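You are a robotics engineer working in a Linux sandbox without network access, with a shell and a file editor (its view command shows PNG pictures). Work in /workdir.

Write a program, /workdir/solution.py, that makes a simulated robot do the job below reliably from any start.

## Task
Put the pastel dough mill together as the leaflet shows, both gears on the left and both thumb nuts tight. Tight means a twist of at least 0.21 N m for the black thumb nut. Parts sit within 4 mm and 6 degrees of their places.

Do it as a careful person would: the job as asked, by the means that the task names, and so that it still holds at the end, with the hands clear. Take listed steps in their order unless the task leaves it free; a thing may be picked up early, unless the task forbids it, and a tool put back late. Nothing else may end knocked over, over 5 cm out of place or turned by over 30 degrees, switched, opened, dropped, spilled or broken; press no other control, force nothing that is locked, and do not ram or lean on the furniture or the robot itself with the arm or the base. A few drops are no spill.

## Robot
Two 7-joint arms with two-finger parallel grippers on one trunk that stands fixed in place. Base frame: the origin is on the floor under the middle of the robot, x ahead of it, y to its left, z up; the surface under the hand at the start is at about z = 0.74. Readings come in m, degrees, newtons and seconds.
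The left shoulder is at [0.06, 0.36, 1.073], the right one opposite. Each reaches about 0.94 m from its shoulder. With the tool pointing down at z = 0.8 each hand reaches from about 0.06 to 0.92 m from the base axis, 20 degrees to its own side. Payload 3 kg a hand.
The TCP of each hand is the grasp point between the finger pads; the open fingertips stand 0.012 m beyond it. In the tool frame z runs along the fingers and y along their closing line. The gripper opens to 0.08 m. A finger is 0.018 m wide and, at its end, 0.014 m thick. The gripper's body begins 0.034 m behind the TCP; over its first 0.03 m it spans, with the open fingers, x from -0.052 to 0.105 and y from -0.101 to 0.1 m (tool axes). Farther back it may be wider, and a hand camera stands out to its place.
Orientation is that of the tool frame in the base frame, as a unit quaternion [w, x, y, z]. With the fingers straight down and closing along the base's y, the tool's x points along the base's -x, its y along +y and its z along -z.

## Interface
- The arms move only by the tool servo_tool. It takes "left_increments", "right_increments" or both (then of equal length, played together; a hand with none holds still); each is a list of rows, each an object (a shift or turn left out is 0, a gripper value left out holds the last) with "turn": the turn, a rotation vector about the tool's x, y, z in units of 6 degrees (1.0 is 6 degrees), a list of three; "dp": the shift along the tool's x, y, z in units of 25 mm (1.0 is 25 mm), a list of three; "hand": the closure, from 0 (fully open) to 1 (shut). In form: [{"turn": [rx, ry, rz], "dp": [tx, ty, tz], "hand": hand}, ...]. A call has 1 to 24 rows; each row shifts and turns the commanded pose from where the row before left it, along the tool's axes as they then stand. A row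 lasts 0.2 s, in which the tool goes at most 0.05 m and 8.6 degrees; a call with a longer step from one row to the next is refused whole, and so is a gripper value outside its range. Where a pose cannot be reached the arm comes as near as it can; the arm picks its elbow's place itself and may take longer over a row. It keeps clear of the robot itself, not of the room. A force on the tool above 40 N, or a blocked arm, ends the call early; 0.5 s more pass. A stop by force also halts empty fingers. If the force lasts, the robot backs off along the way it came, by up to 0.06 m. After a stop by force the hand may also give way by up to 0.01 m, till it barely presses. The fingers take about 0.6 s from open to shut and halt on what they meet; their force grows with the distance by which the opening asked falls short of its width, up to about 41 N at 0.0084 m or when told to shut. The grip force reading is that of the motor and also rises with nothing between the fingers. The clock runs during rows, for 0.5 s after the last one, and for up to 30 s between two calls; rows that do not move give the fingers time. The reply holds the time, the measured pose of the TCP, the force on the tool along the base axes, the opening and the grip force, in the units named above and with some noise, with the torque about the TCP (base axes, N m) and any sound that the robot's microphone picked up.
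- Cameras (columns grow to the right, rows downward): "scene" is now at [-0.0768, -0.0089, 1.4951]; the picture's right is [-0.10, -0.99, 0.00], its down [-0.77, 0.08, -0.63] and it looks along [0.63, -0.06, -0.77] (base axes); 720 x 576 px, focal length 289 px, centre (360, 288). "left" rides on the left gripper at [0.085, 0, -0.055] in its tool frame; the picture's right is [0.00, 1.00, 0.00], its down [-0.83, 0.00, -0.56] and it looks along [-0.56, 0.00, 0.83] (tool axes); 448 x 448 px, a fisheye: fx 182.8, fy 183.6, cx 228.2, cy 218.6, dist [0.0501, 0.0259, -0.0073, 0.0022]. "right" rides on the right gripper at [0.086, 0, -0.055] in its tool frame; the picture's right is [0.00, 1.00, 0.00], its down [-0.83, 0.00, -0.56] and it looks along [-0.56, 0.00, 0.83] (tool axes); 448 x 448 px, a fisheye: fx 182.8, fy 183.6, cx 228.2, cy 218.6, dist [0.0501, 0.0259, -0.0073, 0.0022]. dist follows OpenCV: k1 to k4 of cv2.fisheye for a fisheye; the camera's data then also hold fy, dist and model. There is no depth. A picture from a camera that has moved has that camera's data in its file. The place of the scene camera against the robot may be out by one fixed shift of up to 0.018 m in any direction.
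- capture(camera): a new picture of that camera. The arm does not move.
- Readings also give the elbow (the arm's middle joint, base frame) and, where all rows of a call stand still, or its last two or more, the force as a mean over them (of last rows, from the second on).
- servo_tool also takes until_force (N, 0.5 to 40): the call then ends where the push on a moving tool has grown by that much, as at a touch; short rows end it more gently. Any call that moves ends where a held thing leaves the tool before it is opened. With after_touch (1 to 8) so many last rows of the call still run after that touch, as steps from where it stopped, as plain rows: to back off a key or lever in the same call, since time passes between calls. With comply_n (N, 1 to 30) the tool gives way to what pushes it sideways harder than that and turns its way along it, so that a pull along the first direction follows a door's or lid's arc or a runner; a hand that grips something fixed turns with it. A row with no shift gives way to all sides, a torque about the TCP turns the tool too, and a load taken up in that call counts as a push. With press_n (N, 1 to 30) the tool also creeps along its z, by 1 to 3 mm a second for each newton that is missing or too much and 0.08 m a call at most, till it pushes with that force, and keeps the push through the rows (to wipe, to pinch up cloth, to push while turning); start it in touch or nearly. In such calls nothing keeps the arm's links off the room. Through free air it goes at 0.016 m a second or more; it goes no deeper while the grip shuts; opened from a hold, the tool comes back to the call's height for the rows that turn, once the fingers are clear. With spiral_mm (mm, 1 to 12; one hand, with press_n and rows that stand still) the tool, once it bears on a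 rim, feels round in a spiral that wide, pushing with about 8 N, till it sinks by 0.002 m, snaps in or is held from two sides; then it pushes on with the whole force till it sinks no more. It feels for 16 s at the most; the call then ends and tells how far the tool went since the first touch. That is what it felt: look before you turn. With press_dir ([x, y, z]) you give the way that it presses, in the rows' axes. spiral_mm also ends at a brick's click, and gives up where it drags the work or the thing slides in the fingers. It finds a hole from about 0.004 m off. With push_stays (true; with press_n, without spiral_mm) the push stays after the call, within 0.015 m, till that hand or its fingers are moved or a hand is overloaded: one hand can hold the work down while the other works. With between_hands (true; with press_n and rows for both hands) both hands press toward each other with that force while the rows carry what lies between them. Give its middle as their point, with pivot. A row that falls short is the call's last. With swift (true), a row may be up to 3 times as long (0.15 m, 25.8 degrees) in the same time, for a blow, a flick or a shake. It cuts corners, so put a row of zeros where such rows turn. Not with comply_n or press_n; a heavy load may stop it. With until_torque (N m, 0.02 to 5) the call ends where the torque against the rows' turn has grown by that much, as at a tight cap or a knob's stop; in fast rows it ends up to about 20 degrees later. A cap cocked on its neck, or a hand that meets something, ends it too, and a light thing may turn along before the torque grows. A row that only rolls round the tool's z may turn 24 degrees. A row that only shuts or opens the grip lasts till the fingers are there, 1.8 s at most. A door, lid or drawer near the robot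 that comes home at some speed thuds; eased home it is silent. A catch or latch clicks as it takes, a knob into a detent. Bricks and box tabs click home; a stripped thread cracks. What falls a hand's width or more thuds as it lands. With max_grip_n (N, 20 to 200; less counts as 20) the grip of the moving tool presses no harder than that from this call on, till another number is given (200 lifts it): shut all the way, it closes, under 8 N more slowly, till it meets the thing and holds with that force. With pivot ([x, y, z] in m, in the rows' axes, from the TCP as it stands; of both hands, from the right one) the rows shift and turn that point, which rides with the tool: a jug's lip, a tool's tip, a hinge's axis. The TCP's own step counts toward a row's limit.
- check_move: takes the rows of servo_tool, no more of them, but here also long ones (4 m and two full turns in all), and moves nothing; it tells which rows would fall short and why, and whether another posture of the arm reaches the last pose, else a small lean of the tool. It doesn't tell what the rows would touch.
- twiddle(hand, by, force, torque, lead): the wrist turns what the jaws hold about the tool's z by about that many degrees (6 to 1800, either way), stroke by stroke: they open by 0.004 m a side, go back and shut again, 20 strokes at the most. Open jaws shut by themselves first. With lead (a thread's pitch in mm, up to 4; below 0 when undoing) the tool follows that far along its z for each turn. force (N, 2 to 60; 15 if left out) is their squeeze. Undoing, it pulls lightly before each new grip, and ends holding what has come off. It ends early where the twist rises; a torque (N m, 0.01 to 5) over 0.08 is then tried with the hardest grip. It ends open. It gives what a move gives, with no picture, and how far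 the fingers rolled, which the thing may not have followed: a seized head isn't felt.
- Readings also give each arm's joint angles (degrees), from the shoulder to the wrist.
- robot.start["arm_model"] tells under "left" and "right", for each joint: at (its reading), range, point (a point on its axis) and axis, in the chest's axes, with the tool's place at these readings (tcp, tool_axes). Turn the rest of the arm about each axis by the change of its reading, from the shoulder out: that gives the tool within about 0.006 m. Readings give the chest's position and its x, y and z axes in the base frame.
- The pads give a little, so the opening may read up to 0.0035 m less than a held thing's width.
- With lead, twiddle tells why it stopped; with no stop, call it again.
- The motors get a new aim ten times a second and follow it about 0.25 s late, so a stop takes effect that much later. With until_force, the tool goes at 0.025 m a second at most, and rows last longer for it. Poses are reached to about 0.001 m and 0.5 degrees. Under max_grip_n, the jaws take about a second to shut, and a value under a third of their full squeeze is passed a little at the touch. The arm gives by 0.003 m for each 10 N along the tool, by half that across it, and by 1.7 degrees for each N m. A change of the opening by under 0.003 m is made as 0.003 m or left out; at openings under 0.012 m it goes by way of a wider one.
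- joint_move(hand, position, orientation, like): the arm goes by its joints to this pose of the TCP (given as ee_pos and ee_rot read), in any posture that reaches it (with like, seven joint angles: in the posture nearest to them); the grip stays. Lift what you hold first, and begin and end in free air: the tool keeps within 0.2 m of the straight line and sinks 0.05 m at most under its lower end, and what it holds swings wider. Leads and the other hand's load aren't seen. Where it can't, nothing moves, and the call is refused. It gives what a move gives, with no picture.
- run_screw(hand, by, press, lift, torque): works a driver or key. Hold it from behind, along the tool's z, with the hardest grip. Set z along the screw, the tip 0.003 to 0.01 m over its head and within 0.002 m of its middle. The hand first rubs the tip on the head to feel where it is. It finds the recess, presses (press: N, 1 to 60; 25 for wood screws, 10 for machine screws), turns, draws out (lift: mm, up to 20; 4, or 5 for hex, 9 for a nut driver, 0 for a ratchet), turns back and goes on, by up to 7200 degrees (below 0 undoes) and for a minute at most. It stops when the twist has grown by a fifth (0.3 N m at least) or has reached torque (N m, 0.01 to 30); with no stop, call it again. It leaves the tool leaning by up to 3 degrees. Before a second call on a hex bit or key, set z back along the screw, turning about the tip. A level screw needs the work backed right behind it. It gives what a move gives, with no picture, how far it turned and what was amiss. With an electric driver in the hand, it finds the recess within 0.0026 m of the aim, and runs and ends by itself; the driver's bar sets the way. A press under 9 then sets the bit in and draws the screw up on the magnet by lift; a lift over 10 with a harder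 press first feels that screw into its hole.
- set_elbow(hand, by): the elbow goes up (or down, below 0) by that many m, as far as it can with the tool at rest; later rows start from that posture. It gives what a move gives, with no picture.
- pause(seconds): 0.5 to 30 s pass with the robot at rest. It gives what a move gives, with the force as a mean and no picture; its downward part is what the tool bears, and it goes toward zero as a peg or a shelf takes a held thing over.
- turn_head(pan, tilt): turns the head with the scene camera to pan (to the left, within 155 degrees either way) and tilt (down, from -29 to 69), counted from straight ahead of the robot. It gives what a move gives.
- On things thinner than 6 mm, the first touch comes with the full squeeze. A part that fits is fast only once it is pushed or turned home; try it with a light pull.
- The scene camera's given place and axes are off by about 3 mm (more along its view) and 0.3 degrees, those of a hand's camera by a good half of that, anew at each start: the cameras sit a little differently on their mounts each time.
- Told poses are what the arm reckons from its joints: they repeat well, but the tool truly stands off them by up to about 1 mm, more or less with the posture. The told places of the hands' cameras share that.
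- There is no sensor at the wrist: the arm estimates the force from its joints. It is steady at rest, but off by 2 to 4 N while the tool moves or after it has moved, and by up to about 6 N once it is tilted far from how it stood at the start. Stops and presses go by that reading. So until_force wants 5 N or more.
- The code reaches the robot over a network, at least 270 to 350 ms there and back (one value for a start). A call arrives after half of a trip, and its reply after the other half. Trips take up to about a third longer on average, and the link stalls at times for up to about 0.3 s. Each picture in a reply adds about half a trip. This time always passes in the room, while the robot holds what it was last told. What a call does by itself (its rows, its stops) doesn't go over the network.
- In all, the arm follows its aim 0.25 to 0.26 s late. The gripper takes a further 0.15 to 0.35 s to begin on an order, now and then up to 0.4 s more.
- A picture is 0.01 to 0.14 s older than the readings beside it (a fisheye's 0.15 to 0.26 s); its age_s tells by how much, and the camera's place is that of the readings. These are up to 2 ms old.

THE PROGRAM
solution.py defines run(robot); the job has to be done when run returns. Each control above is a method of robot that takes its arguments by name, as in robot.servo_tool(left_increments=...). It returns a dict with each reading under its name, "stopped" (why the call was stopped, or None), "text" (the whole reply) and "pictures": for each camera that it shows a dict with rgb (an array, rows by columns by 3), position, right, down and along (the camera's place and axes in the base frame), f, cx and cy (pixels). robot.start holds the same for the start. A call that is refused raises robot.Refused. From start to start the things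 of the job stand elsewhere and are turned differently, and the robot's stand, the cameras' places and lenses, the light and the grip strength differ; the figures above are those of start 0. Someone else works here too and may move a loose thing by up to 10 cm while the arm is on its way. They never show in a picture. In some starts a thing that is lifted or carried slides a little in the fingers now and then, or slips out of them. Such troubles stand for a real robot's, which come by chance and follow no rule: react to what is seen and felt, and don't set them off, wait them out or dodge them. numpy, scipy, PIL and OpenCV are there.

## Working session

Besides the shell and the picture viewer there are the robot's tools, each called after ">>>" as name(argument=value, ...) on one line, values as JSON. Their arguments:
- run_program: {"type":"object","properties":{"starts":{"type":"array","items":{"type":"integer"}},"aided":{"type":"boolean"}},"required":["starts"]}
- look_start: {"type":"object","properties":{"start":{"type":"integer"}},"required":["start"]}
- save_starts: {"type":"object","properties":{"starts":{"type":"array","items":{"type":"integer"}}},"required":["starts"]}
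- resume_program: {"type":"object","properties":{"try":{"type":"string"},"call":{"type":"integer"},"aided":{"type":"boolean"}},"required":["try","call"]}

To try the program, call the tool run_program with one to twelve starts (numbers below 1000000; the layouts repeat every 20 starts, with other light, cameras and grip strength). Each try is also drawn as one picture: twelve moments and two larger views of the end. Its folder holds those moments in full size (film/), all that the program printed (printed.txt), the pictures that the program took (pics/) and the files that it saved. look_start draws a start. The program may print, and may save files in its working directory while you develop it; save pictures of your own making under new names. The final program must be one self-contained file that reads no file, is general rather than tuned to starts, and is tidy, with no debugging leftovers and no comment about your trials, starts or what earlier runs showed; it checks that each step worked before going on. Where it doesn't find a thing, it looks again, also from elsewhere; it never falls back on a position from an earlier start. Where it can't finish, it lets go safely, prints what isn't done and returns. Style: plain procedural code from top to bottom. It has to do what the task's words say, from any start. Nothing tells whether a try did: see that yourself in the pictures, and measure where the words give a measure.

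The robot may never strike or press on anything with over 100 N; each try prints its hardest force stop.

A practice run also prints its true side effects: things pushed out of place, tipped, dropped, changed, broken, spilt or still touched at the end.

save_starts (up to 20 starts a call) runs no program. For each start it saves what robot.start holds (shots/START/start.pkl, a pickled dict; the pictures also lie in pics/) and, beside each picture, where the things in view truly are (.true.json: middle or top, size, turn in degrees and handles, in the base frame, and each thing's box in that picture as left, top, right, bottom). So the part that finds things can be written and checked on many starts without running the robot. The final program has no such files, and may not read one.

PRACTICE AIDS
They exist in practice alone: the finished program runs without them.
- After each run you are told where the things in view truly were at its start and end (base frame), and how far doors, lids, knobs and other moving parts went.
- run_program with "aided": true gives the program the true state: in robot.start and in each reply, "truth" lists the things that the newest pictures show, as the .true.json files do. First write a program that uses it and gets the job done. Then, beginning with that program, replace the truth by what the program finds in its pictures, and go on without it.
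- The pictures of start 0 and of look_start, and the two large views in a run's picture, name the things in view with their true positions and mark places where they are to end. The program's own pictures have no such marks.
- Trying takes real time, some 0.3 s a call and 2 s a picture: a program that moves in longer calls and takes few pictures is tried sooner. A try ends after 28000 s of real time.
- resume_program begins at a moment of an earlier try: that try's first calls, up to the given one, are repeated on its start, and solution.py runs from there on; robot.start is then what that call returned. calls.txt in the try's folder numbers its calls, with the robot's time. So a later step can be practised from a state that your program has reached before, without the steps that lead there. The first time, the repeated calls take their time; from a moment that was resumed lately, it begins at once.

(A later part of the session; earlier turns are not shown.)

>>> run_program(starts=[25,28,29,37,21,24,27,30,33,36,38,39], aided=true)

```text
start 25: the program ran to its end; ended at 2593 s after 1015 calls; force stops 0; side effects: none; picture: runs/053_start25/film.png
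truly, at the start (base frame, m): flour pan middle [0.5, 0.249, 0.751], turned 178.0 degrees; bottom bearing middle [0.399, 0.362, 0.751], turned 27.0 degrees; bottom bearing middle [0.526, 0.449, 0.751], turned 129.0 degrees; hand wheel roller middle [0.626, -0.039, 0.769], turned 41.0 degrees; spacer block middle [0.342, 0.372, 0.761], turned -20.0 degrees; spacer block middle [0.367, 0.184, 0.761], turned -80.0 degrees; plain roller middle [0.403, -0.244, 0.78], turned -83.0 degrees; top bearing middle [0.382, 0.236, 0.761], turned -131.0 degrees; top bearing middle [0.64, 0.285, 0.761], turned 27.0 degrees; top plate middle [0.367, 0.035, 0.758], turned -91.0 degrees; black thumb nut middle [0.291, -0.085, 0.752], turned 3.0 degrees; black thumb nut middle [0.31, -0.162, 0.752], turned -60.0 degrees; leaflet middle [0.824, 0.336, 0.873], turned -101.0 degrees; roller rest middle [0.444, -0.246, 0.761], turned -83.0 degrees; wooden rest middle [0.367, 0.035, 0.747], turned -91.0 degrees
truly, at the end (base frame, m): flour pan middle [0.509, 0.05, 0.759], turned 89.0 degrees; hand wheel roller middle [0.508, 0.033, 0.802], turned -90.0 degrees; spacer block middle [0.508, -0.025, 0.823], turned 90.0 degrees; spacer block middle [0.508, 0.125, 0.823], turned -90.0 degrees; plain roller middle [0.508, 0.058, 0.844], turned -90.0 degrees; top bearing middle [0.508, -0.025, 0.865], turned 90.0 degrees; top plate middle [0.508, 0.049, 0.872], turned -90.0 degrees; black thumb nut middle [0.53, -0.025, 0.888], turned 98.0 degrees; black thumb nut middle [0.486, 0.125, 0.888], turned 59.0 degrees
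f 302 bot mh mb !touched mb !slipped mb mb mt ms mt mh mb mb !slipped mt mb !slipped mb mb !slipped mb f =ok
ms !room ms !slipped ms !slipped f 1511 spa ms f =ok
The thumb nut bears a twist of 0.52 N m.
The thumb nut bears a twist of 0.41 N m.
The mill is together.
real 2916 cpu 289

start 28: the program ran to its end; ended at 1302 s after 330 calls; force stops 0; side effects: none; picture: runs/053_start28/film.png
truly, at the start (base frame, m): flour pan middle [0.736, 0.403, 0.751], turned -37.0 degrees; bottom bearing middle [0.616, 0.481, 0.751], turned 93.0 degrees; bottom bearing middle [0.738, -0.03, 0.751], turned 34.0 degrees; hand wheel roller middle [0.712, -0.195, 0.78], turned -83.0 degrees; spacer block middle [0.411, 0.235, 0.761], turned 51.0 degrees; spacer block middle [0.59, 0.225, 0.761], turned -147.0 degrees; plain roller middle [0.629, -0.182, 0.78], turned -83.0 degrees; top bearing middle [0.66, 0.228, 0.761], turned -53.0 degrees; top bearing middle [0.427, 0.334, 0.761], turned -80.0 degrees; top plate middle [0.439, 0.024, 0.758], turned -80.0 degrees; black thumb nut middle [0.511, -0.149, 0.752], turned 81.0 degrees; black thumb nut middle [0.458, -0.239, 0.752], turned 72.0 degrees; roller rest middle [0.67, -0.184, 0.761], turned -83.0 degrees; wooden rest middle [0.439, 0.024, 0.747], turned -80.0 degrees
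truly, at the end (base frame, m): flour pan middle [0.608, 0.051, 0.759], turned -90.0 degrees; bottom bearing middle [0.608, 0.125, 0.791], turned -91.0 degrees; bottom bearing middle [0.675, -0.135, 0.751], turned 40.0 degrees; hand wheel roller middle [0.621, -0.435, 0.769], turned -90.0 degrees; spacer block middle [0.411, 0.235, 0.761], turned 51.0 degrees; spacer block middle [0.58, 0.501, 0.761], turned -150.0 degrees; plain roller middle [0.54, -0.3, 0.76], turned -90.0 degrees; top bearing middle [0.66, 0.361, 0.761], turned 0.0 degrees; top bearing middle [0.427, 0.334, 0.761], turned -80.0 degrees; top plate middle [0.779, -0.401, 0.744], turned -90.0 degrees; black thumb nut middle [0.44, -0.121, 0.752], turned 141.0 degrees; black thumb nut middle [0.458, -0.239, 0.752], turned 72.0 degrees
mb f 304 bot mh mp mt ms mt mt !of !of !of !of !of !of !of !of !of !of !of !of !of !of =FAIL
Not done: bottom bearing, hand wheel roller, spacer block, spacer block, plain roller, top bearing, top bearing, top plate, thumb nut, thumb nut
real 2470 cpu 664

start 29: the program ran to its end; ended at 1687 s after 614 calls; force stops 0; side effects: none; picture: runs/053_start29/film.png
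truly, at the start (base frame, m): flour pan middle [0.396, 0.261, 0.751], turned -107.0 degrees; bottom bearing middle [0.603, 0.264, 0.751], turned 80.0 degrees; bottom bearing middle [0.524, 0.321, 0.751], turned -104.0 degrees; hand wheel roller middle [0.776, -0.096, 0.769], turned -124.0 degrees; spacer block middle [0.341, 0.112, 0.761], turned 110.0 degrees; spacer block middle [0.62, 0.153, 0.761], turned 93.0 degrees; plain roller middle [0.509, -0.3, 0.78], turned -96.0 degrees; top bearing middle [0.498, 0.269, 0.761], turned 173.0 degrees; top bearing middle [0.557, 0.46, 0.761], turned -102.0 degrees; top plate middle [0.424, 0.038, 0.758], turned -101.0 degrees; black thumb nut middle [0.457, -0.161, 0.752], turned -79.0 degrees; black thumb nut middle [0.402, -0.17, 0.752], turned -12.0 degrees; roller rest middle [0.548, -0.31, 0.761], turned -96.0 degrees; leaflet middle [0.849, 0.285, 0.873], turned -83.0 degrees; wooden rest middle [0.424, 0.038, 0.747], turned -101.0 degrees
truly, at the end (base frame, m): flour pan middle [0.557, -0.001, 0.759], turned -90.0 degrees; hand wheel roller middle [0.558, -0.016, 0.802], turned -90.0 degrees; spacer block middle [0.558, 0.075, 0.823], turned 91.0 degrees; spacer block middle [0.558, -0.075, 0.823], turned -90.0 degrees; plain roller middle [0.558, 0.007, 0.844], turned -90.0 degrees; top bearing middle [0.558, 0.074, 0.865], turned 90.0 degrees; top bearing middle [0.558, -0.075, 0.865], turned 90.0 degrees; top plate middle [0.557, 0.0, 0.872], turned -90.0 degrees; black thumb nut middle [0.536, 0.075, 0.888], turned 101.0 degrees; black thumb nut middle [0.58, -0.075, 0.888], turned 45.0 degrees
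f 441 spa f !get f =ok
f 882 top mt mt f =ok
The thumb nut bears a twist of 0.51 N m.
The thumb nut bears a twist of 0.55 N m.
The mill is together.
real 1793 cpu 135

start 37: the program ran to its end; ended at 1308 s after 306 calls; force stops 0; side effects: none; picture: runs/053_start37/film.png
truly, at the start (base frame, m): flour pan middle [0.75, 0.292, 0.751], turned -98.0 degrees; bottom bearing middle [0.609, 0.272, 0.751], turned 45.0 degrees; bottom bearing middle [0.426, 0.401, 0.751], turned -132.0 degrees; hand wheel roller middle [0.845, -0.111, 0.769], turned -44.0 degrees; spacer block middle [0.495, 0.327, 0.761], turned 85.0 degrees; spacer block middle [0.6, 0.456, 0.761], turned -77.0 degrees; plain roller middle [0.538, -0.13, 0.78], turned -90.0 degrees; top bearing middle [0.439, 0.25, 0.761], turned 110.0 degrees; top bearing middle [0.56, 0.33, 0.761], turned -30.0 degrees; top plate middle [0.454, 0.1, 0.758], turned -93.0 degrees; black thumb nut middle [0.456, -0.09, 0.752], turned -114.0 degrees; black thumb nut middle [0.456, -0.265, 0.752], turned -69.0 degrees; roller rest middle [0.578, -0.136, 0.761], turned -90.0 degrees; wooden rest middle [0.454, 0.1, 0.747], turned -93.0 degrees
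truly, at the end (base frame, m): flour pan middle [0.61, 0.099, 0.759], turned -90.0 degrees; bottom bearing middle [0.608, 0.175, 0.791], turned -89.0 degrees; bottom bearing middle [0.565, 0.104, 0.762], turned 180.0 degrees; hand wheel roller middle [0.784, -0.213, 0.769], turned -61.0 degrees; spacer block middle [0.495, 0.327, 0.761], turned 85.0 degrees; spacer block middle [0.6, 0.456, 0.761], turned -77.0 degrees; plain roller middle [0.62, -0.359, 0.76], turned -90.0 degrees; top bearing middle [0.439, 0.25, 0.761], turned 110.0 degrees; top bearing middle [0.56, 0.33, 0.761], turned -30.0 degrees; top plate middle [0.56, 0.6, 0.744], turned -60.0 degrees; black thumb nut middle [0.456, -0.09, 0.752], turned -114.0 degrees; black thumb nut middle [0.456, -0.265, 0.752], turned -69.0 degrees
f 299 bot mh mp !everything mt mp !of !of !of !of !of !of !of !of !of !of !of !of !of !of !of !of =FAIL
Not done: bottom bearing, hand wheel roller, spacer block, spacer block, plain roller, top bearing, top bearing, top plate, thumb nut, thumb nut
real 2758 cpu 805

start 21: the program ran to its end; ended at 2042 s after 798 calls; force stops 0; side effects: none; picture: runs/053_start21/film.png
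truly, at the start (base frame, m): flour pan middle [0.596, 0.276, 0.751], turned 98.0 degrees; bottom bearing middle [0.427, 0.25, 0.751], turned -124.0 degrees; bottom bearing middle [0.559, 0.124, 0.751], turned -72.0 degrees; hand wheel roller middle [0.747, -0.181, 0.769], turned 59.0 degrees; spacer block middle [0.724, -0.015, 0.761], turned -142.0 degrees; spacer block middle [0.618, 0.157, 0.761], turned 93.0 degrees; plain roller middle [0.543, -0.357, 0.78], turned -89.0 degrees; top bearing middle [0.516, 0.411, 0.761], turned 142.0 degrees; top bearing middle [0.5, 0.221, 0.761], turned 77.0 degrees; top plate middle [0.453, -0.076, 0.758], turned -84.0 degrees; black thumb nut middle [0.475, -0.219, 0.752], turned 86.0 degrees; black thumb nut middle [0.48, -0.31, 0.752], turned -69.0 degrees; roller rest middle [0.583, -0.363, 0.761], turned -89.0 degrees; wooden rest middle [0.453, -0.076, 0.747], turned -84.0 degrees; leaflet middle [0.955, 0.196, 0.873], turned -89.0 degrees
truly, at the end (base frame, m): flour pan middle [0.607, -0.05, 0.759], turned 90.0 degrees; bottom bearing middle [0.608, -0.126, 0.791], turned 90.0 degrees; hand wheel roller middle [0.608, -0.067, 0.802], turned -90.0 degrees; spacer block middle [0.608, -0.125, 0.823], turned 90.0 degrees; spacer block middle [0.608, 0.025, 0.823], turned -90.0 degrees; plain roller middle [0.607, -0.044, 0.844], turned -90.0 degrees; top bearing middle [0.608, 0.025, 0.865], turned -89.0 degrees; top bearing middle [0.608, -0.126, 0.865], turned -90.0 degrees; top plate middle [0.608, -0.05, 0.872], turned -90.0 degrees; black thumb nut middle [0.63, -0.125, 0.888], turned -65.0 degrees; black thumb nut middle [0.586, 0.025, 0.888], turned 60.0 degrees
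mb f 291 bot mb f =ok
ms !touched ms ms f 789 spa =ok
mt f 1081 top mt mt f =ok
The thumb nut bears a twist of 0.40 N m.
The thumb nut bears a twist of 0.45 N m.
mt mt mt f 1730 thu mt f =ok
The mill is together.
real 2321 cpu 196

start 24: the program ran to its end; ended at 2131 s after 772 calls; force stops 0; side effects: none; picture: runs/053_start24/film.png
truly, at the start (base frame, m): flour pan middle [0.511, 0.312, 0.751], turned -130.0 degrees; bottom bearing middle [0.629, 0.053, 0.751], turned -97.0 degrees; bottom bearing middle [0.408, 0.21, 0.751], turned -28.0 degrees; hand wheel roller middle [0.677, -0.085, 0.769], turned 25.0 degrees; spacer block middle [0.285, -0.051, 0.761], turned 20.0 degrees; spacer block middle [0.627, 0.407, 0.761], turned -89.0 degrees; plain roller middle [0.431, -0.277, 0.78], turned -88.0 degrees; top bearing middle [0.344, 0.215, 0.761], turned 79.0 degrees; top bearing middle [0.337, 0.281, 0.761], turned 119.0 degrees; top plate middle [0.374, 0.045, 0.758], turned -108.0 degrees; black thumb nut middle [0.398, -0.144, 0.752], turned -172.0 degrees; black thumb nut middle [0.308, -0.134, 0.752], turned -136.0 degrees; leaflet middle [0.815, 0.24, 0.873], turned -97.0 degrees; roller rest middle [0.471, -0.282, 0.761], turned -88.0 degrees
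truly, at the end (base frame, m): flour pan middle [0.508, 0.001, 0.759], turned 90.0 degrees; bottom bearing middle [0.508, 0.075, 0.791], turned -90.0 degrees; bottom bearing middle [0.508, -0.075, 0.791], turned 90.0 degrees; hand wheel roller middle [0.508, -0.017, 0.802], turned -90.0 degrees; spacer block middle [0.508, -0.075, 0.823], turned -90.0 degrees; spacer block middle [0.508, 0.075, 0.823], turned -90.0 degrees; plain roller middle [0.508, 0.008, 0.844], turned -90.0 degrees; top bearing middle [0.508, -0.075, 0.865], turned -90.0 degrees; top bearing middle [0.508, 0.075, 0.865], turned 90.0 degrees; top plate middle [0.508, 0.0, 0.872], turned -90.0 degrees; black thumb nut middle [0.53, -0.075, 0.888], turned -77.0 degrees; black thumb nut middle [0.486, 0.075, 0.888], turned 74.0 degrees
ms f 634 spa mp mt mt mt !of ms f =ok
mt mt f 1356 top f =ok
The thumb nut bears a twist of 0.52 N m.
The thumb nut bears a twist of 0.50 N m.
The mill is together.
real 2500 cpu 265

start 27: the program ran to its end; ended at 1565 s after 443 calls; force stops 0; side effects: none; picture: runs/053_start27/film.png
truly, at the start (base frame, m): flour pan middle [0.574, 0.37, 0.751], turned 100.0 degrees; bottom bearing middle [0.557, 0.214, 0.751], turned 99.0 degrees; bottom bearing middle [0.511, 0.265, 0.751], turned -175.0 degrees; hand wheel roller middle [0.646, -0.269, 0.78], turned -106.0 degrees; spacer block middle [0.485, 0.367, 0.761], turned 150.0 degrees; spacer block middle [0.626, 0.211, 0.761], turned -103.0 degrees; plain roller middle [0.576, -0.225, 0.78], turned -106.0 degrees; top bearing middle [0.365, 0.237, 0.761], turned 103.0 degrees; top bearing middle [0.422, 0.219, 0.761], turned -140.0 degrees; top plate middle [0.424, 0.086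, 0.758], turned -85.0 degrees; black thumb nut middle [0.47, -0.094, 0.752], turned 169.0 degrees; black thumb nut middle [0.432, -0.211, 0.752], turned -148.0 degrees; roller rest middle [0.613, -0.242, 0.761], turned -106.0 degrees; leaflet middle [0.809, 0.326, 0.873], turned -90.0 degrees; wooden rest middle [0.424, 0.086, 0.747], turned -85.0 degrees
truly, at the end (base frame, m): flour pan middle [0.559, 0.051, 0.759], turned 90.0 degrees; bottom bearing middle [0.558, 0.125, 0.791], turned 90.0 degrees; bottom bearing middle [0.549, 0.055, 0.77], turned 98.0 degrees; hand wheel roller middle [0.646, -0.269, 0.78], turned -106.0 degrees; spacer block middle [0.485, 0.367, 0.761], turned 150.0 degrees; spacer block middle [0.5, 0.28, 0.761], turned 180.0 degrees; plain roller middle [0.52, -0.5, 0.76], turned -90.0 degrees; top bearing middle [0.365, 0.237, 0.761], turned 103.0 degrees; top bearing middle [0.559, 0.519, 0.761], turned -150.0 degrees; top plate middle [0.581, 0.354, 0.744], turned -90.0 degrees; black thumb nut middle [0.401, -0.14, 0.752], turned 117.0 degrees; black thumb nut middle [0.432, -0.211, 0.752], turned -148.0 degrees
181 bot mb !slipped mb f =ok
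mb !slipped mb f 465 bot mp mt ms !get mt mt ms mt mt !slipped !of !of !of !of !of !of !of !of !of !of !of !of =FAIL
Not done: bottom bearing, hand wheel roller, spacer block, spacer block, plain roller, top bearing, top bearing, top plate, thumb nut, thumb nut
real 2936 cpu 808

start 30: the program ran to its end; ended at 3163 s after 1202 calls; force stops 0; side effects: ps top1 on the floor; picture: runs/053_start30/film.png
truly, at the start (base frame, m): flour pan middle [0.5, 0.148, 0.751], turned 112.0 degrees; bottom bearing middle [0.28, 0.181, 0.751], turned -126.0 degrees; bottom bearing middle [0.391, 0.24, 0.751], turned -124.0 degrees; hand wheel roller middle [0.619, -0.144, 0.769], turned 77.0 degrees; spacer block middle [0.598, 0.098, 0.761], turned -1.0 degrees; spacer block middle [0.353, 0.393, 0.761], turned 162.0 degrees; plain roller middle [0.398, -0.308, 0.78], turned -90.0 degrees; top bearing middle [0.387, 0.185, 0.761], turned -177.0 degrees; top bearing middle [0.341, 0.05, 0.761], turned 120.0 degrees; top plate middle [0.322, -0.084, 0.758], turned -78.0 degrees; black thumb nut middle [0.266, -0.261, 0.752], turned -26.0 degrees; black thumb nut middle [0.364, -0.438, 0.752], turned 84.0 degrees; roller rest middle [0.438, -0.315, 0.761], turned -90.0 degrees; leaflet middle [0.751, 0.267, 0.873], turned -84.0 degrees
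truly, at the end (base frame, m): flour pan middle [0.459, -0.049, 0.759], turned 90.0 degrees; bottom bearing middle [0.458, -0.125, 0.791], turned -90.0 degrees; bottom bearing middle [0.458, 0.026, 0.791], turned 90.0 degrees; hand wheel roller middle [0.458, -0.068, 0.802], turned -90.0 degrees; spacer block middle [0.458, 0.025, 0.823], turned 90.0 degrees; spacer block middle [0.458, -0.125, 0.823], turned -90.0 degrees; plain roller middle [0.458, -0.043, 0.844], turned -90.0 degrees; top bearing middle [0.458, 0.025, 0.865], turned 90.0 degrees; top bearing middle [0.439, -0.127, 0.016], turned 30.0 degrees; top plate middle [0.322, -0.084, 0.758], turned -78.0 degrees; black thumb nut middle [0.266, -0.261, 0.752], turned -26.0 degrees; black thumb nut middle [0.364, -0.438, 0.752], turned 84.0 degrees
f 487 spa ms f !slipped f =ok
f !get f 976 top f =ok
!seen !seen !seen !seen !seen !seen !seen !seen !seen !seen !seen !seen !seen !seen !seen !seen !seen !seen !seen !seen =FAIL
Not done: top bearing, top plate, thumb nut, thumb nut
real 3015 cpu 311

start 33: the program ran to its end; ended at 2021 s after 621 calls; force stops 0; side effects: none; picture: runs/053_start33/film.png
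truly, at the start (base frame, m): flour pan middle [0.507, 0.357, 0.751], turned 90.0 degrees; bottom bearing middle [0.686, -0.1, 0.751], turned 62.0 degrees; bottom bearing middle [0.363, 0.146, 0.751], turned 68.0 degrees; hand wheel roller middle [0.67, -0.267, 0.769], turned 75.0 degrees; spacer block middle [0.557, 0.186, 0.761], turned 114.0 degrees; spacer block middle [0.531, 0.105, 0.761], turned 158.0 degrees; plain roller middle [0.466, -0.322, 0.78], turned -81.0 degrees; top bearing middle [0.339, 0.05, 0.761], turned 14.0 degrees; top bearing middle [0.643, 0.068, 0.761], turned 53.0 degrees; top plate middle [0.419, -0.05, 0.758], turned -100.0 degrees; black thumb nut middle [0.39, -0.355, 0.752], turned -52.0 degrees; black thumb nut middle [0.369, -0.436, 0.752], turned -137.0 degrees; roller rest middle [0.506, -0.322, 0.761], turned -81.0 degrees; leaflet middle [0.801, 0.213, 0.873], turned -92.0 degrees; wooden rest middle [0.419, -0.05, 0.747], turned -100.0 degrees
truly, at the end (base frame, m): flour pan middle [0.557, -0.1, 0.759], turned 89.0 degrees; hand wheel roller middle [0.558, -0.117, 0.802], turned -90.0 degrees; spacer block middle [0.558, -0.176, 0.823], turned 90.0 degrees; spacer block middle [0.558, -0.025, 0.823], turned 90.0 degrees; plain roller middle [0.558, -0.093, 0.844], turned -90.0 degrees; top bearing middle [0.558, -0.025, 0.865], turned -90.0 degrees; top bearing middle [0.701, -0.01, 0.751], turned 144.0 degrees; top plate middle [0.48, 0.221, 0.744], turned -30.0 degrees; black thumb nut middle [0.39, -0.355, 0.752], turned -52.0 degrees; black thumb nut middle [0.369, -0.436, 0.752], turned -137.0 degrees
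mt mt f 1070 top mt mt !of !of !of !of !of !of !of !of !of !of !of !of !of !of !of !of !of !of =FAIL
Not done: top bearing, top plate, thumb nut, thumb nut
real 3444 cpu 1051

start 36: the program ran to its end; ended at 2390 s after 986 calls; force stops 0; side effects: none; picture: runs/053_start36/film.png
truly, at the start (base frame, m): flour pan middle [0.577, 0.296, 0.751], turned 121.0 degrees; bottom bearing middle [0.386, 0.367, 0.751], turned -107.0 degrees; bottom bearing middle [0.449, 0.443, 0.751], turned 163.0 degrees; hand wheel roller middle [0.561, 0.051, 0.769], turned 94.0 degrees; spacer block middle [0.313, 0.28, 0.761], turned -45.0 degrees; spacer block middle [0.374, 0.285, 0.761], turned -133.0 degrees; plain roller middle [0.42, -0.243, 0.78], turned -91.0 degrees; top bearing middle [0.318, 0.23, 0.761], turned -75.0 degrees; top bearing middle [0.334, 0.436, 0.761], turned 73.0 degrees; top plate middle [0.307, 0.036, 0.758], turned -109.0 degrees; black thumb nut middle [0.264, -0.154, 0.752], turned 116.0 degrees; black thumb nut middle [0.304, -0.224, 0.752], turned 50.0 degrees; leaflet middle [0.756, 0.342, 0.873], turned -91.0 degrees; roller rest middle [0.46, -0.25, 0.761], turned -91.0 degrees; wooden rest middle [0.307, 0.036, 0.747], turned -109.0 degrees
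truly, at the end (base frame, m): flour pan middle [0.458, 0.05, 0.759], turned 90.0 degrees; bottom bearing middle [0.458, -0.025, 0.791], turned -90.0 degrees; hand wheel roller middle [0.458, 0.033, 0.802], turned -90.0 degrees; spacer block middle [0.458, 0.125, 0.823], turned -90.0 degrees; spacer block middle [0.458, -0.025, 0.823], turned -90.0 degrees; plain roller middle [0.458, 0.058, 0.844], turned -90.0 degrees; top bearing middle [0.458, 0.125, 0.865], turned 90.0 degrees; top bearing middle [0.458, -0.025, 0.865], turned -90.0 degrees; top plate middle [0.458, 0.05, 0.872], turned -90.0 degrees; black thumb nut middle [0.48, -0.025, 0.888], turned 114.0 degrees; black thumb nut middle [0.436, 0.125, 0.888], turned -172.0 degrees
f 244 bot mh mb mb !touched mb mb f =ok
ms f 807 spa ms !get ms !get ms f =ok
f 1231 top mt mt !touched mt f =ok
The thumb nut bears a twist of 0.48 N m.
The thumb nut bears a twist of 0.47 N m.
mt !get mt f 2016 thu mt !up mt f =ok
The mill is together.
real 2637 cpu 258

start 38: the program ran to its end; ended at 1863 s after 674 calls; force stops 0; side effects: none; picture: runs/053_start38/film.png
truly, at the start (base frame, m): flour pan middle [0.582, 0.177, 0.751], turned -120.0 degrees; bottom bearing middle [0.603, -0.11, 0.751], turned 123.0 degrees; bottom bearing middle [0.565, 0.002, 0.751], turned -71.0 degrees; hand wheel roller middle [0.676, -0.247, 0.769], turned -9.0 degrees; spacer block middle [0.474, 0.26, 0.761], turned 88.0 degrees; spacer block middle [0.345, 0.106, 0.761], turned 132.0 degrees; plain roller middle [0.401, -0.261, 0.78], turned -87.0 degrees; top bearing middle [0.342, 0.254, 0.761], turned 175.0 degrees; top bearing middle [0.409, 0.265, 0.761], turned -9.0 degrees; top plate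 middle [0.286, -0.035, 0.758], turned -110.0 degrees; black thumb nut middle [0.323, -0.254, 0.752], turned 86.0 degrees; black thumb nut middle [0.318, -0.381, 0.752], turned -91.0 degrees; leaflet middle [0.761, 0.24, 0.873], turned -93.0 degrees; roller rest middle [0.441, -0.265, 0.761], turned -87.0 degrees
truly, at the end (base frame, m): flour pan middle [0.458, -0.049, 0.759], turned 91.0 degrees; hand wheel roller middle [0.458, -0.068, 0.802], turned -90.0 degrees; spacer block middle [0.458, 0.025, 0.823], turned 90.0 degrees; spacer block middle [0.458, -0.125, 0.823], turned -90.0 degrees; plain roller middle [0.458, -0.043, 0.844], turned -90.0 degrees; top bearing middle [0.458, -0.125, 0.865], turned 89.0 degrees; top bearing middle [0.458, 0.025, 0.865], turned -90.0 degrees; top plate middle [0.458, -0.05, 0.872], turned -90.0 degrees; black thumb nut middle [0.436, 0.025, 0.888], turned 177.0 degrees; black thumb nut middle [0.48, -0.125, 0.888], turned -94.0 degrees
f 913 top mt mt f =ok
The thumb nut bears a twist of 0.40 N m.
The thumb nut bears a twist of 0.33 N m.
mt f 1548 thu mt f =ok
The mill is together.
real 2041 cpu 147

start 39: the program ran to its end; ended at 2348 s after 756 calls; force stops 0; side effects: none; picture: runs/053_start39/film.png
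truly, at the start (base frame, m): flour pan middle [0.506, 0.134, 0.751], turned 176.0 degrees; bottom bearing middle [0.296, 0.331, 0.751], turned 144.0 degrees; bottom bearing middle [0.527, 0.38, 0.751], turned -39.0 degrees; hand wheel roller middle [0.604, -0.269, 0.78], turned -113.0 degrees; spacer block middle [0.571, -0.063, 0.761], turned 72.0 degrees; spacer block middle [0.456, 0.285, 0.761], turned -73.0 degrees; plain roller middle [0.54, -0.216, 0.78], turned -113.0 degrees; top bearing middle [0.252, 0.269, 0.761], turned 88.0 degrees; top bearing middle [0.26, 0.155, 0.761], turned 18.0 degrees; top plate middle [0.306, -0.002, 0.758], turned -61.0 degrees; black thumb nut middle [0.32, -0.182, 0.752], turned 175.0 degrees; black thumb nut middle [0.255, -0.331, 0.752], turned 74.0 degrees; leaflet middle [0.737, 0.176, 0.873], turned -85.0 degrees; roller rest middle [0.574, -0.237, 0.761], turned -113.0 degrees
truly, at the end (base frame, m): flour pan middle [0.457, -0.049, 0.759], turned 89.0 degrees; hand wheel roller middle [0.458, -0.066, 0.802], turned -90.0 degrees; spacer block middle [0.458, -0.125, 0.823], turned -91.0 degrees; spacer block middle [0.458, 0.025, 0.823], turned 90.0 degrees; plain roller middle [0.458, -0.043, 0.844], turned -90.0 degrees; top bearing middle [0.458, -0.126, 0.865], turned 90.0 degrees; top bearing middle [0.458, 0.025, 0.865], turned -90.0 degrees; top plate middle [0.458, -0.05, 0.872], turned -90.0 degrees; black thumb nut middle [0.436, 0.025, 0.888], turned -84.0 degrees; black thumb nut middle [0.489, -0.19, 0.752], turned -91.0 degrees
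ms f 647 spa ms f =ok
The thumb nut bears a twist of 0.44 N m.
f 1104 thu f !room f =ok
mt f 1465 thu !of !of !of !of !of !of !of !of !of !of !of !of !of !of !of !of !of !of !of !of =FAIL
Not done: thumb nut
real 5829 cpu 3236
```

```bash
cd /workdir && cat build.sh && ls src old dev runs | head -150 && wc -l src/*.py && diff -rq src old/src_053 && echo same
```

```text
#!/bin/bash
# build.sh [extra files...]  -> solution.py
cd /workdir; cat src/*.py "$@" > solution.py; python3 -m py_compile solution.py && wc -l solution.py
dev:
aim.py
aim2.py
aim3.py
aim4.py
aim5.py
arm.py
calls.py
cam.py
cl.py
collect.py
cs.py
ed.py
f1.py
f2.py
fit.py
h_drop.py
h_drop2.py
h_drop3.py
h_drop4.py
h_nut.py
h_pan.py
h_pandata.py
h_resume.py
h_resume2.py
h_state.py
h_tight.py
h_twist.py
h_twist2.py
h_twist3.py
h_twist4.py
ins.py
ins2.py
lay.py
layouts.pkl
layouts.py
lib.py
log.py
mc.py
mc2.py
mcpan.py
mkresume.py
off.py
p1.py
pan1.py
panlib.py
pick.py
pp.py
q1.py
q2.py
q3.py
r1.py
r2.py
r3.py
r4.py
replay.py
show.py
sl.py
sl2.py
slips.py
st1.py
st2.py
st3.py
state.py
t.py
t1.py
t2.py
t3.py
t4.py
t5.py
t6.py
t7.py
t8.py
t9.py
tr.py
x1.py
x2.py
x3.py
x4.py
x5.py
x6.py
x7.py
y1.py

old:
solution_023.py
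solution_031.py
solution_046.py
src_012
src_017
src_022
src_031
src_046
src_053
src_a

runs:
002_start1
003_start0
004_start0
005_start0
006_start0
006_start7
007_start0
008_start0
009_start0
010_start20
010_start21
010_start22
010_start23
010_start24
010_start25
010_start26
010_start27
010_start28
010_start29
010_start30
010_start31
011_start22
011_start24
012_start20
012_start21
012_start23
012_start25
012_start26
012_start27
012_start32
012_start33
012_start34
012_start35
012_start36
012_start37
013_start20
013_start21
013_start23
013_start25
013_start28
013_start32
013_start33
013_start35
013_start36
013_start37
013_start38
013_start39
014_start42
014_start44
014_start46
014_start47
014_start49
014_start50
  228 src/a_shapes.py
  166 src/b_pictures.py
  294 src/c_matching.py
  215 src/e_moving.py
  166 src/f_stock.py
  235 src/g_grasps.py
  280 src/h_handling.py
   78 src/i_job.py
 1662 total
same
```

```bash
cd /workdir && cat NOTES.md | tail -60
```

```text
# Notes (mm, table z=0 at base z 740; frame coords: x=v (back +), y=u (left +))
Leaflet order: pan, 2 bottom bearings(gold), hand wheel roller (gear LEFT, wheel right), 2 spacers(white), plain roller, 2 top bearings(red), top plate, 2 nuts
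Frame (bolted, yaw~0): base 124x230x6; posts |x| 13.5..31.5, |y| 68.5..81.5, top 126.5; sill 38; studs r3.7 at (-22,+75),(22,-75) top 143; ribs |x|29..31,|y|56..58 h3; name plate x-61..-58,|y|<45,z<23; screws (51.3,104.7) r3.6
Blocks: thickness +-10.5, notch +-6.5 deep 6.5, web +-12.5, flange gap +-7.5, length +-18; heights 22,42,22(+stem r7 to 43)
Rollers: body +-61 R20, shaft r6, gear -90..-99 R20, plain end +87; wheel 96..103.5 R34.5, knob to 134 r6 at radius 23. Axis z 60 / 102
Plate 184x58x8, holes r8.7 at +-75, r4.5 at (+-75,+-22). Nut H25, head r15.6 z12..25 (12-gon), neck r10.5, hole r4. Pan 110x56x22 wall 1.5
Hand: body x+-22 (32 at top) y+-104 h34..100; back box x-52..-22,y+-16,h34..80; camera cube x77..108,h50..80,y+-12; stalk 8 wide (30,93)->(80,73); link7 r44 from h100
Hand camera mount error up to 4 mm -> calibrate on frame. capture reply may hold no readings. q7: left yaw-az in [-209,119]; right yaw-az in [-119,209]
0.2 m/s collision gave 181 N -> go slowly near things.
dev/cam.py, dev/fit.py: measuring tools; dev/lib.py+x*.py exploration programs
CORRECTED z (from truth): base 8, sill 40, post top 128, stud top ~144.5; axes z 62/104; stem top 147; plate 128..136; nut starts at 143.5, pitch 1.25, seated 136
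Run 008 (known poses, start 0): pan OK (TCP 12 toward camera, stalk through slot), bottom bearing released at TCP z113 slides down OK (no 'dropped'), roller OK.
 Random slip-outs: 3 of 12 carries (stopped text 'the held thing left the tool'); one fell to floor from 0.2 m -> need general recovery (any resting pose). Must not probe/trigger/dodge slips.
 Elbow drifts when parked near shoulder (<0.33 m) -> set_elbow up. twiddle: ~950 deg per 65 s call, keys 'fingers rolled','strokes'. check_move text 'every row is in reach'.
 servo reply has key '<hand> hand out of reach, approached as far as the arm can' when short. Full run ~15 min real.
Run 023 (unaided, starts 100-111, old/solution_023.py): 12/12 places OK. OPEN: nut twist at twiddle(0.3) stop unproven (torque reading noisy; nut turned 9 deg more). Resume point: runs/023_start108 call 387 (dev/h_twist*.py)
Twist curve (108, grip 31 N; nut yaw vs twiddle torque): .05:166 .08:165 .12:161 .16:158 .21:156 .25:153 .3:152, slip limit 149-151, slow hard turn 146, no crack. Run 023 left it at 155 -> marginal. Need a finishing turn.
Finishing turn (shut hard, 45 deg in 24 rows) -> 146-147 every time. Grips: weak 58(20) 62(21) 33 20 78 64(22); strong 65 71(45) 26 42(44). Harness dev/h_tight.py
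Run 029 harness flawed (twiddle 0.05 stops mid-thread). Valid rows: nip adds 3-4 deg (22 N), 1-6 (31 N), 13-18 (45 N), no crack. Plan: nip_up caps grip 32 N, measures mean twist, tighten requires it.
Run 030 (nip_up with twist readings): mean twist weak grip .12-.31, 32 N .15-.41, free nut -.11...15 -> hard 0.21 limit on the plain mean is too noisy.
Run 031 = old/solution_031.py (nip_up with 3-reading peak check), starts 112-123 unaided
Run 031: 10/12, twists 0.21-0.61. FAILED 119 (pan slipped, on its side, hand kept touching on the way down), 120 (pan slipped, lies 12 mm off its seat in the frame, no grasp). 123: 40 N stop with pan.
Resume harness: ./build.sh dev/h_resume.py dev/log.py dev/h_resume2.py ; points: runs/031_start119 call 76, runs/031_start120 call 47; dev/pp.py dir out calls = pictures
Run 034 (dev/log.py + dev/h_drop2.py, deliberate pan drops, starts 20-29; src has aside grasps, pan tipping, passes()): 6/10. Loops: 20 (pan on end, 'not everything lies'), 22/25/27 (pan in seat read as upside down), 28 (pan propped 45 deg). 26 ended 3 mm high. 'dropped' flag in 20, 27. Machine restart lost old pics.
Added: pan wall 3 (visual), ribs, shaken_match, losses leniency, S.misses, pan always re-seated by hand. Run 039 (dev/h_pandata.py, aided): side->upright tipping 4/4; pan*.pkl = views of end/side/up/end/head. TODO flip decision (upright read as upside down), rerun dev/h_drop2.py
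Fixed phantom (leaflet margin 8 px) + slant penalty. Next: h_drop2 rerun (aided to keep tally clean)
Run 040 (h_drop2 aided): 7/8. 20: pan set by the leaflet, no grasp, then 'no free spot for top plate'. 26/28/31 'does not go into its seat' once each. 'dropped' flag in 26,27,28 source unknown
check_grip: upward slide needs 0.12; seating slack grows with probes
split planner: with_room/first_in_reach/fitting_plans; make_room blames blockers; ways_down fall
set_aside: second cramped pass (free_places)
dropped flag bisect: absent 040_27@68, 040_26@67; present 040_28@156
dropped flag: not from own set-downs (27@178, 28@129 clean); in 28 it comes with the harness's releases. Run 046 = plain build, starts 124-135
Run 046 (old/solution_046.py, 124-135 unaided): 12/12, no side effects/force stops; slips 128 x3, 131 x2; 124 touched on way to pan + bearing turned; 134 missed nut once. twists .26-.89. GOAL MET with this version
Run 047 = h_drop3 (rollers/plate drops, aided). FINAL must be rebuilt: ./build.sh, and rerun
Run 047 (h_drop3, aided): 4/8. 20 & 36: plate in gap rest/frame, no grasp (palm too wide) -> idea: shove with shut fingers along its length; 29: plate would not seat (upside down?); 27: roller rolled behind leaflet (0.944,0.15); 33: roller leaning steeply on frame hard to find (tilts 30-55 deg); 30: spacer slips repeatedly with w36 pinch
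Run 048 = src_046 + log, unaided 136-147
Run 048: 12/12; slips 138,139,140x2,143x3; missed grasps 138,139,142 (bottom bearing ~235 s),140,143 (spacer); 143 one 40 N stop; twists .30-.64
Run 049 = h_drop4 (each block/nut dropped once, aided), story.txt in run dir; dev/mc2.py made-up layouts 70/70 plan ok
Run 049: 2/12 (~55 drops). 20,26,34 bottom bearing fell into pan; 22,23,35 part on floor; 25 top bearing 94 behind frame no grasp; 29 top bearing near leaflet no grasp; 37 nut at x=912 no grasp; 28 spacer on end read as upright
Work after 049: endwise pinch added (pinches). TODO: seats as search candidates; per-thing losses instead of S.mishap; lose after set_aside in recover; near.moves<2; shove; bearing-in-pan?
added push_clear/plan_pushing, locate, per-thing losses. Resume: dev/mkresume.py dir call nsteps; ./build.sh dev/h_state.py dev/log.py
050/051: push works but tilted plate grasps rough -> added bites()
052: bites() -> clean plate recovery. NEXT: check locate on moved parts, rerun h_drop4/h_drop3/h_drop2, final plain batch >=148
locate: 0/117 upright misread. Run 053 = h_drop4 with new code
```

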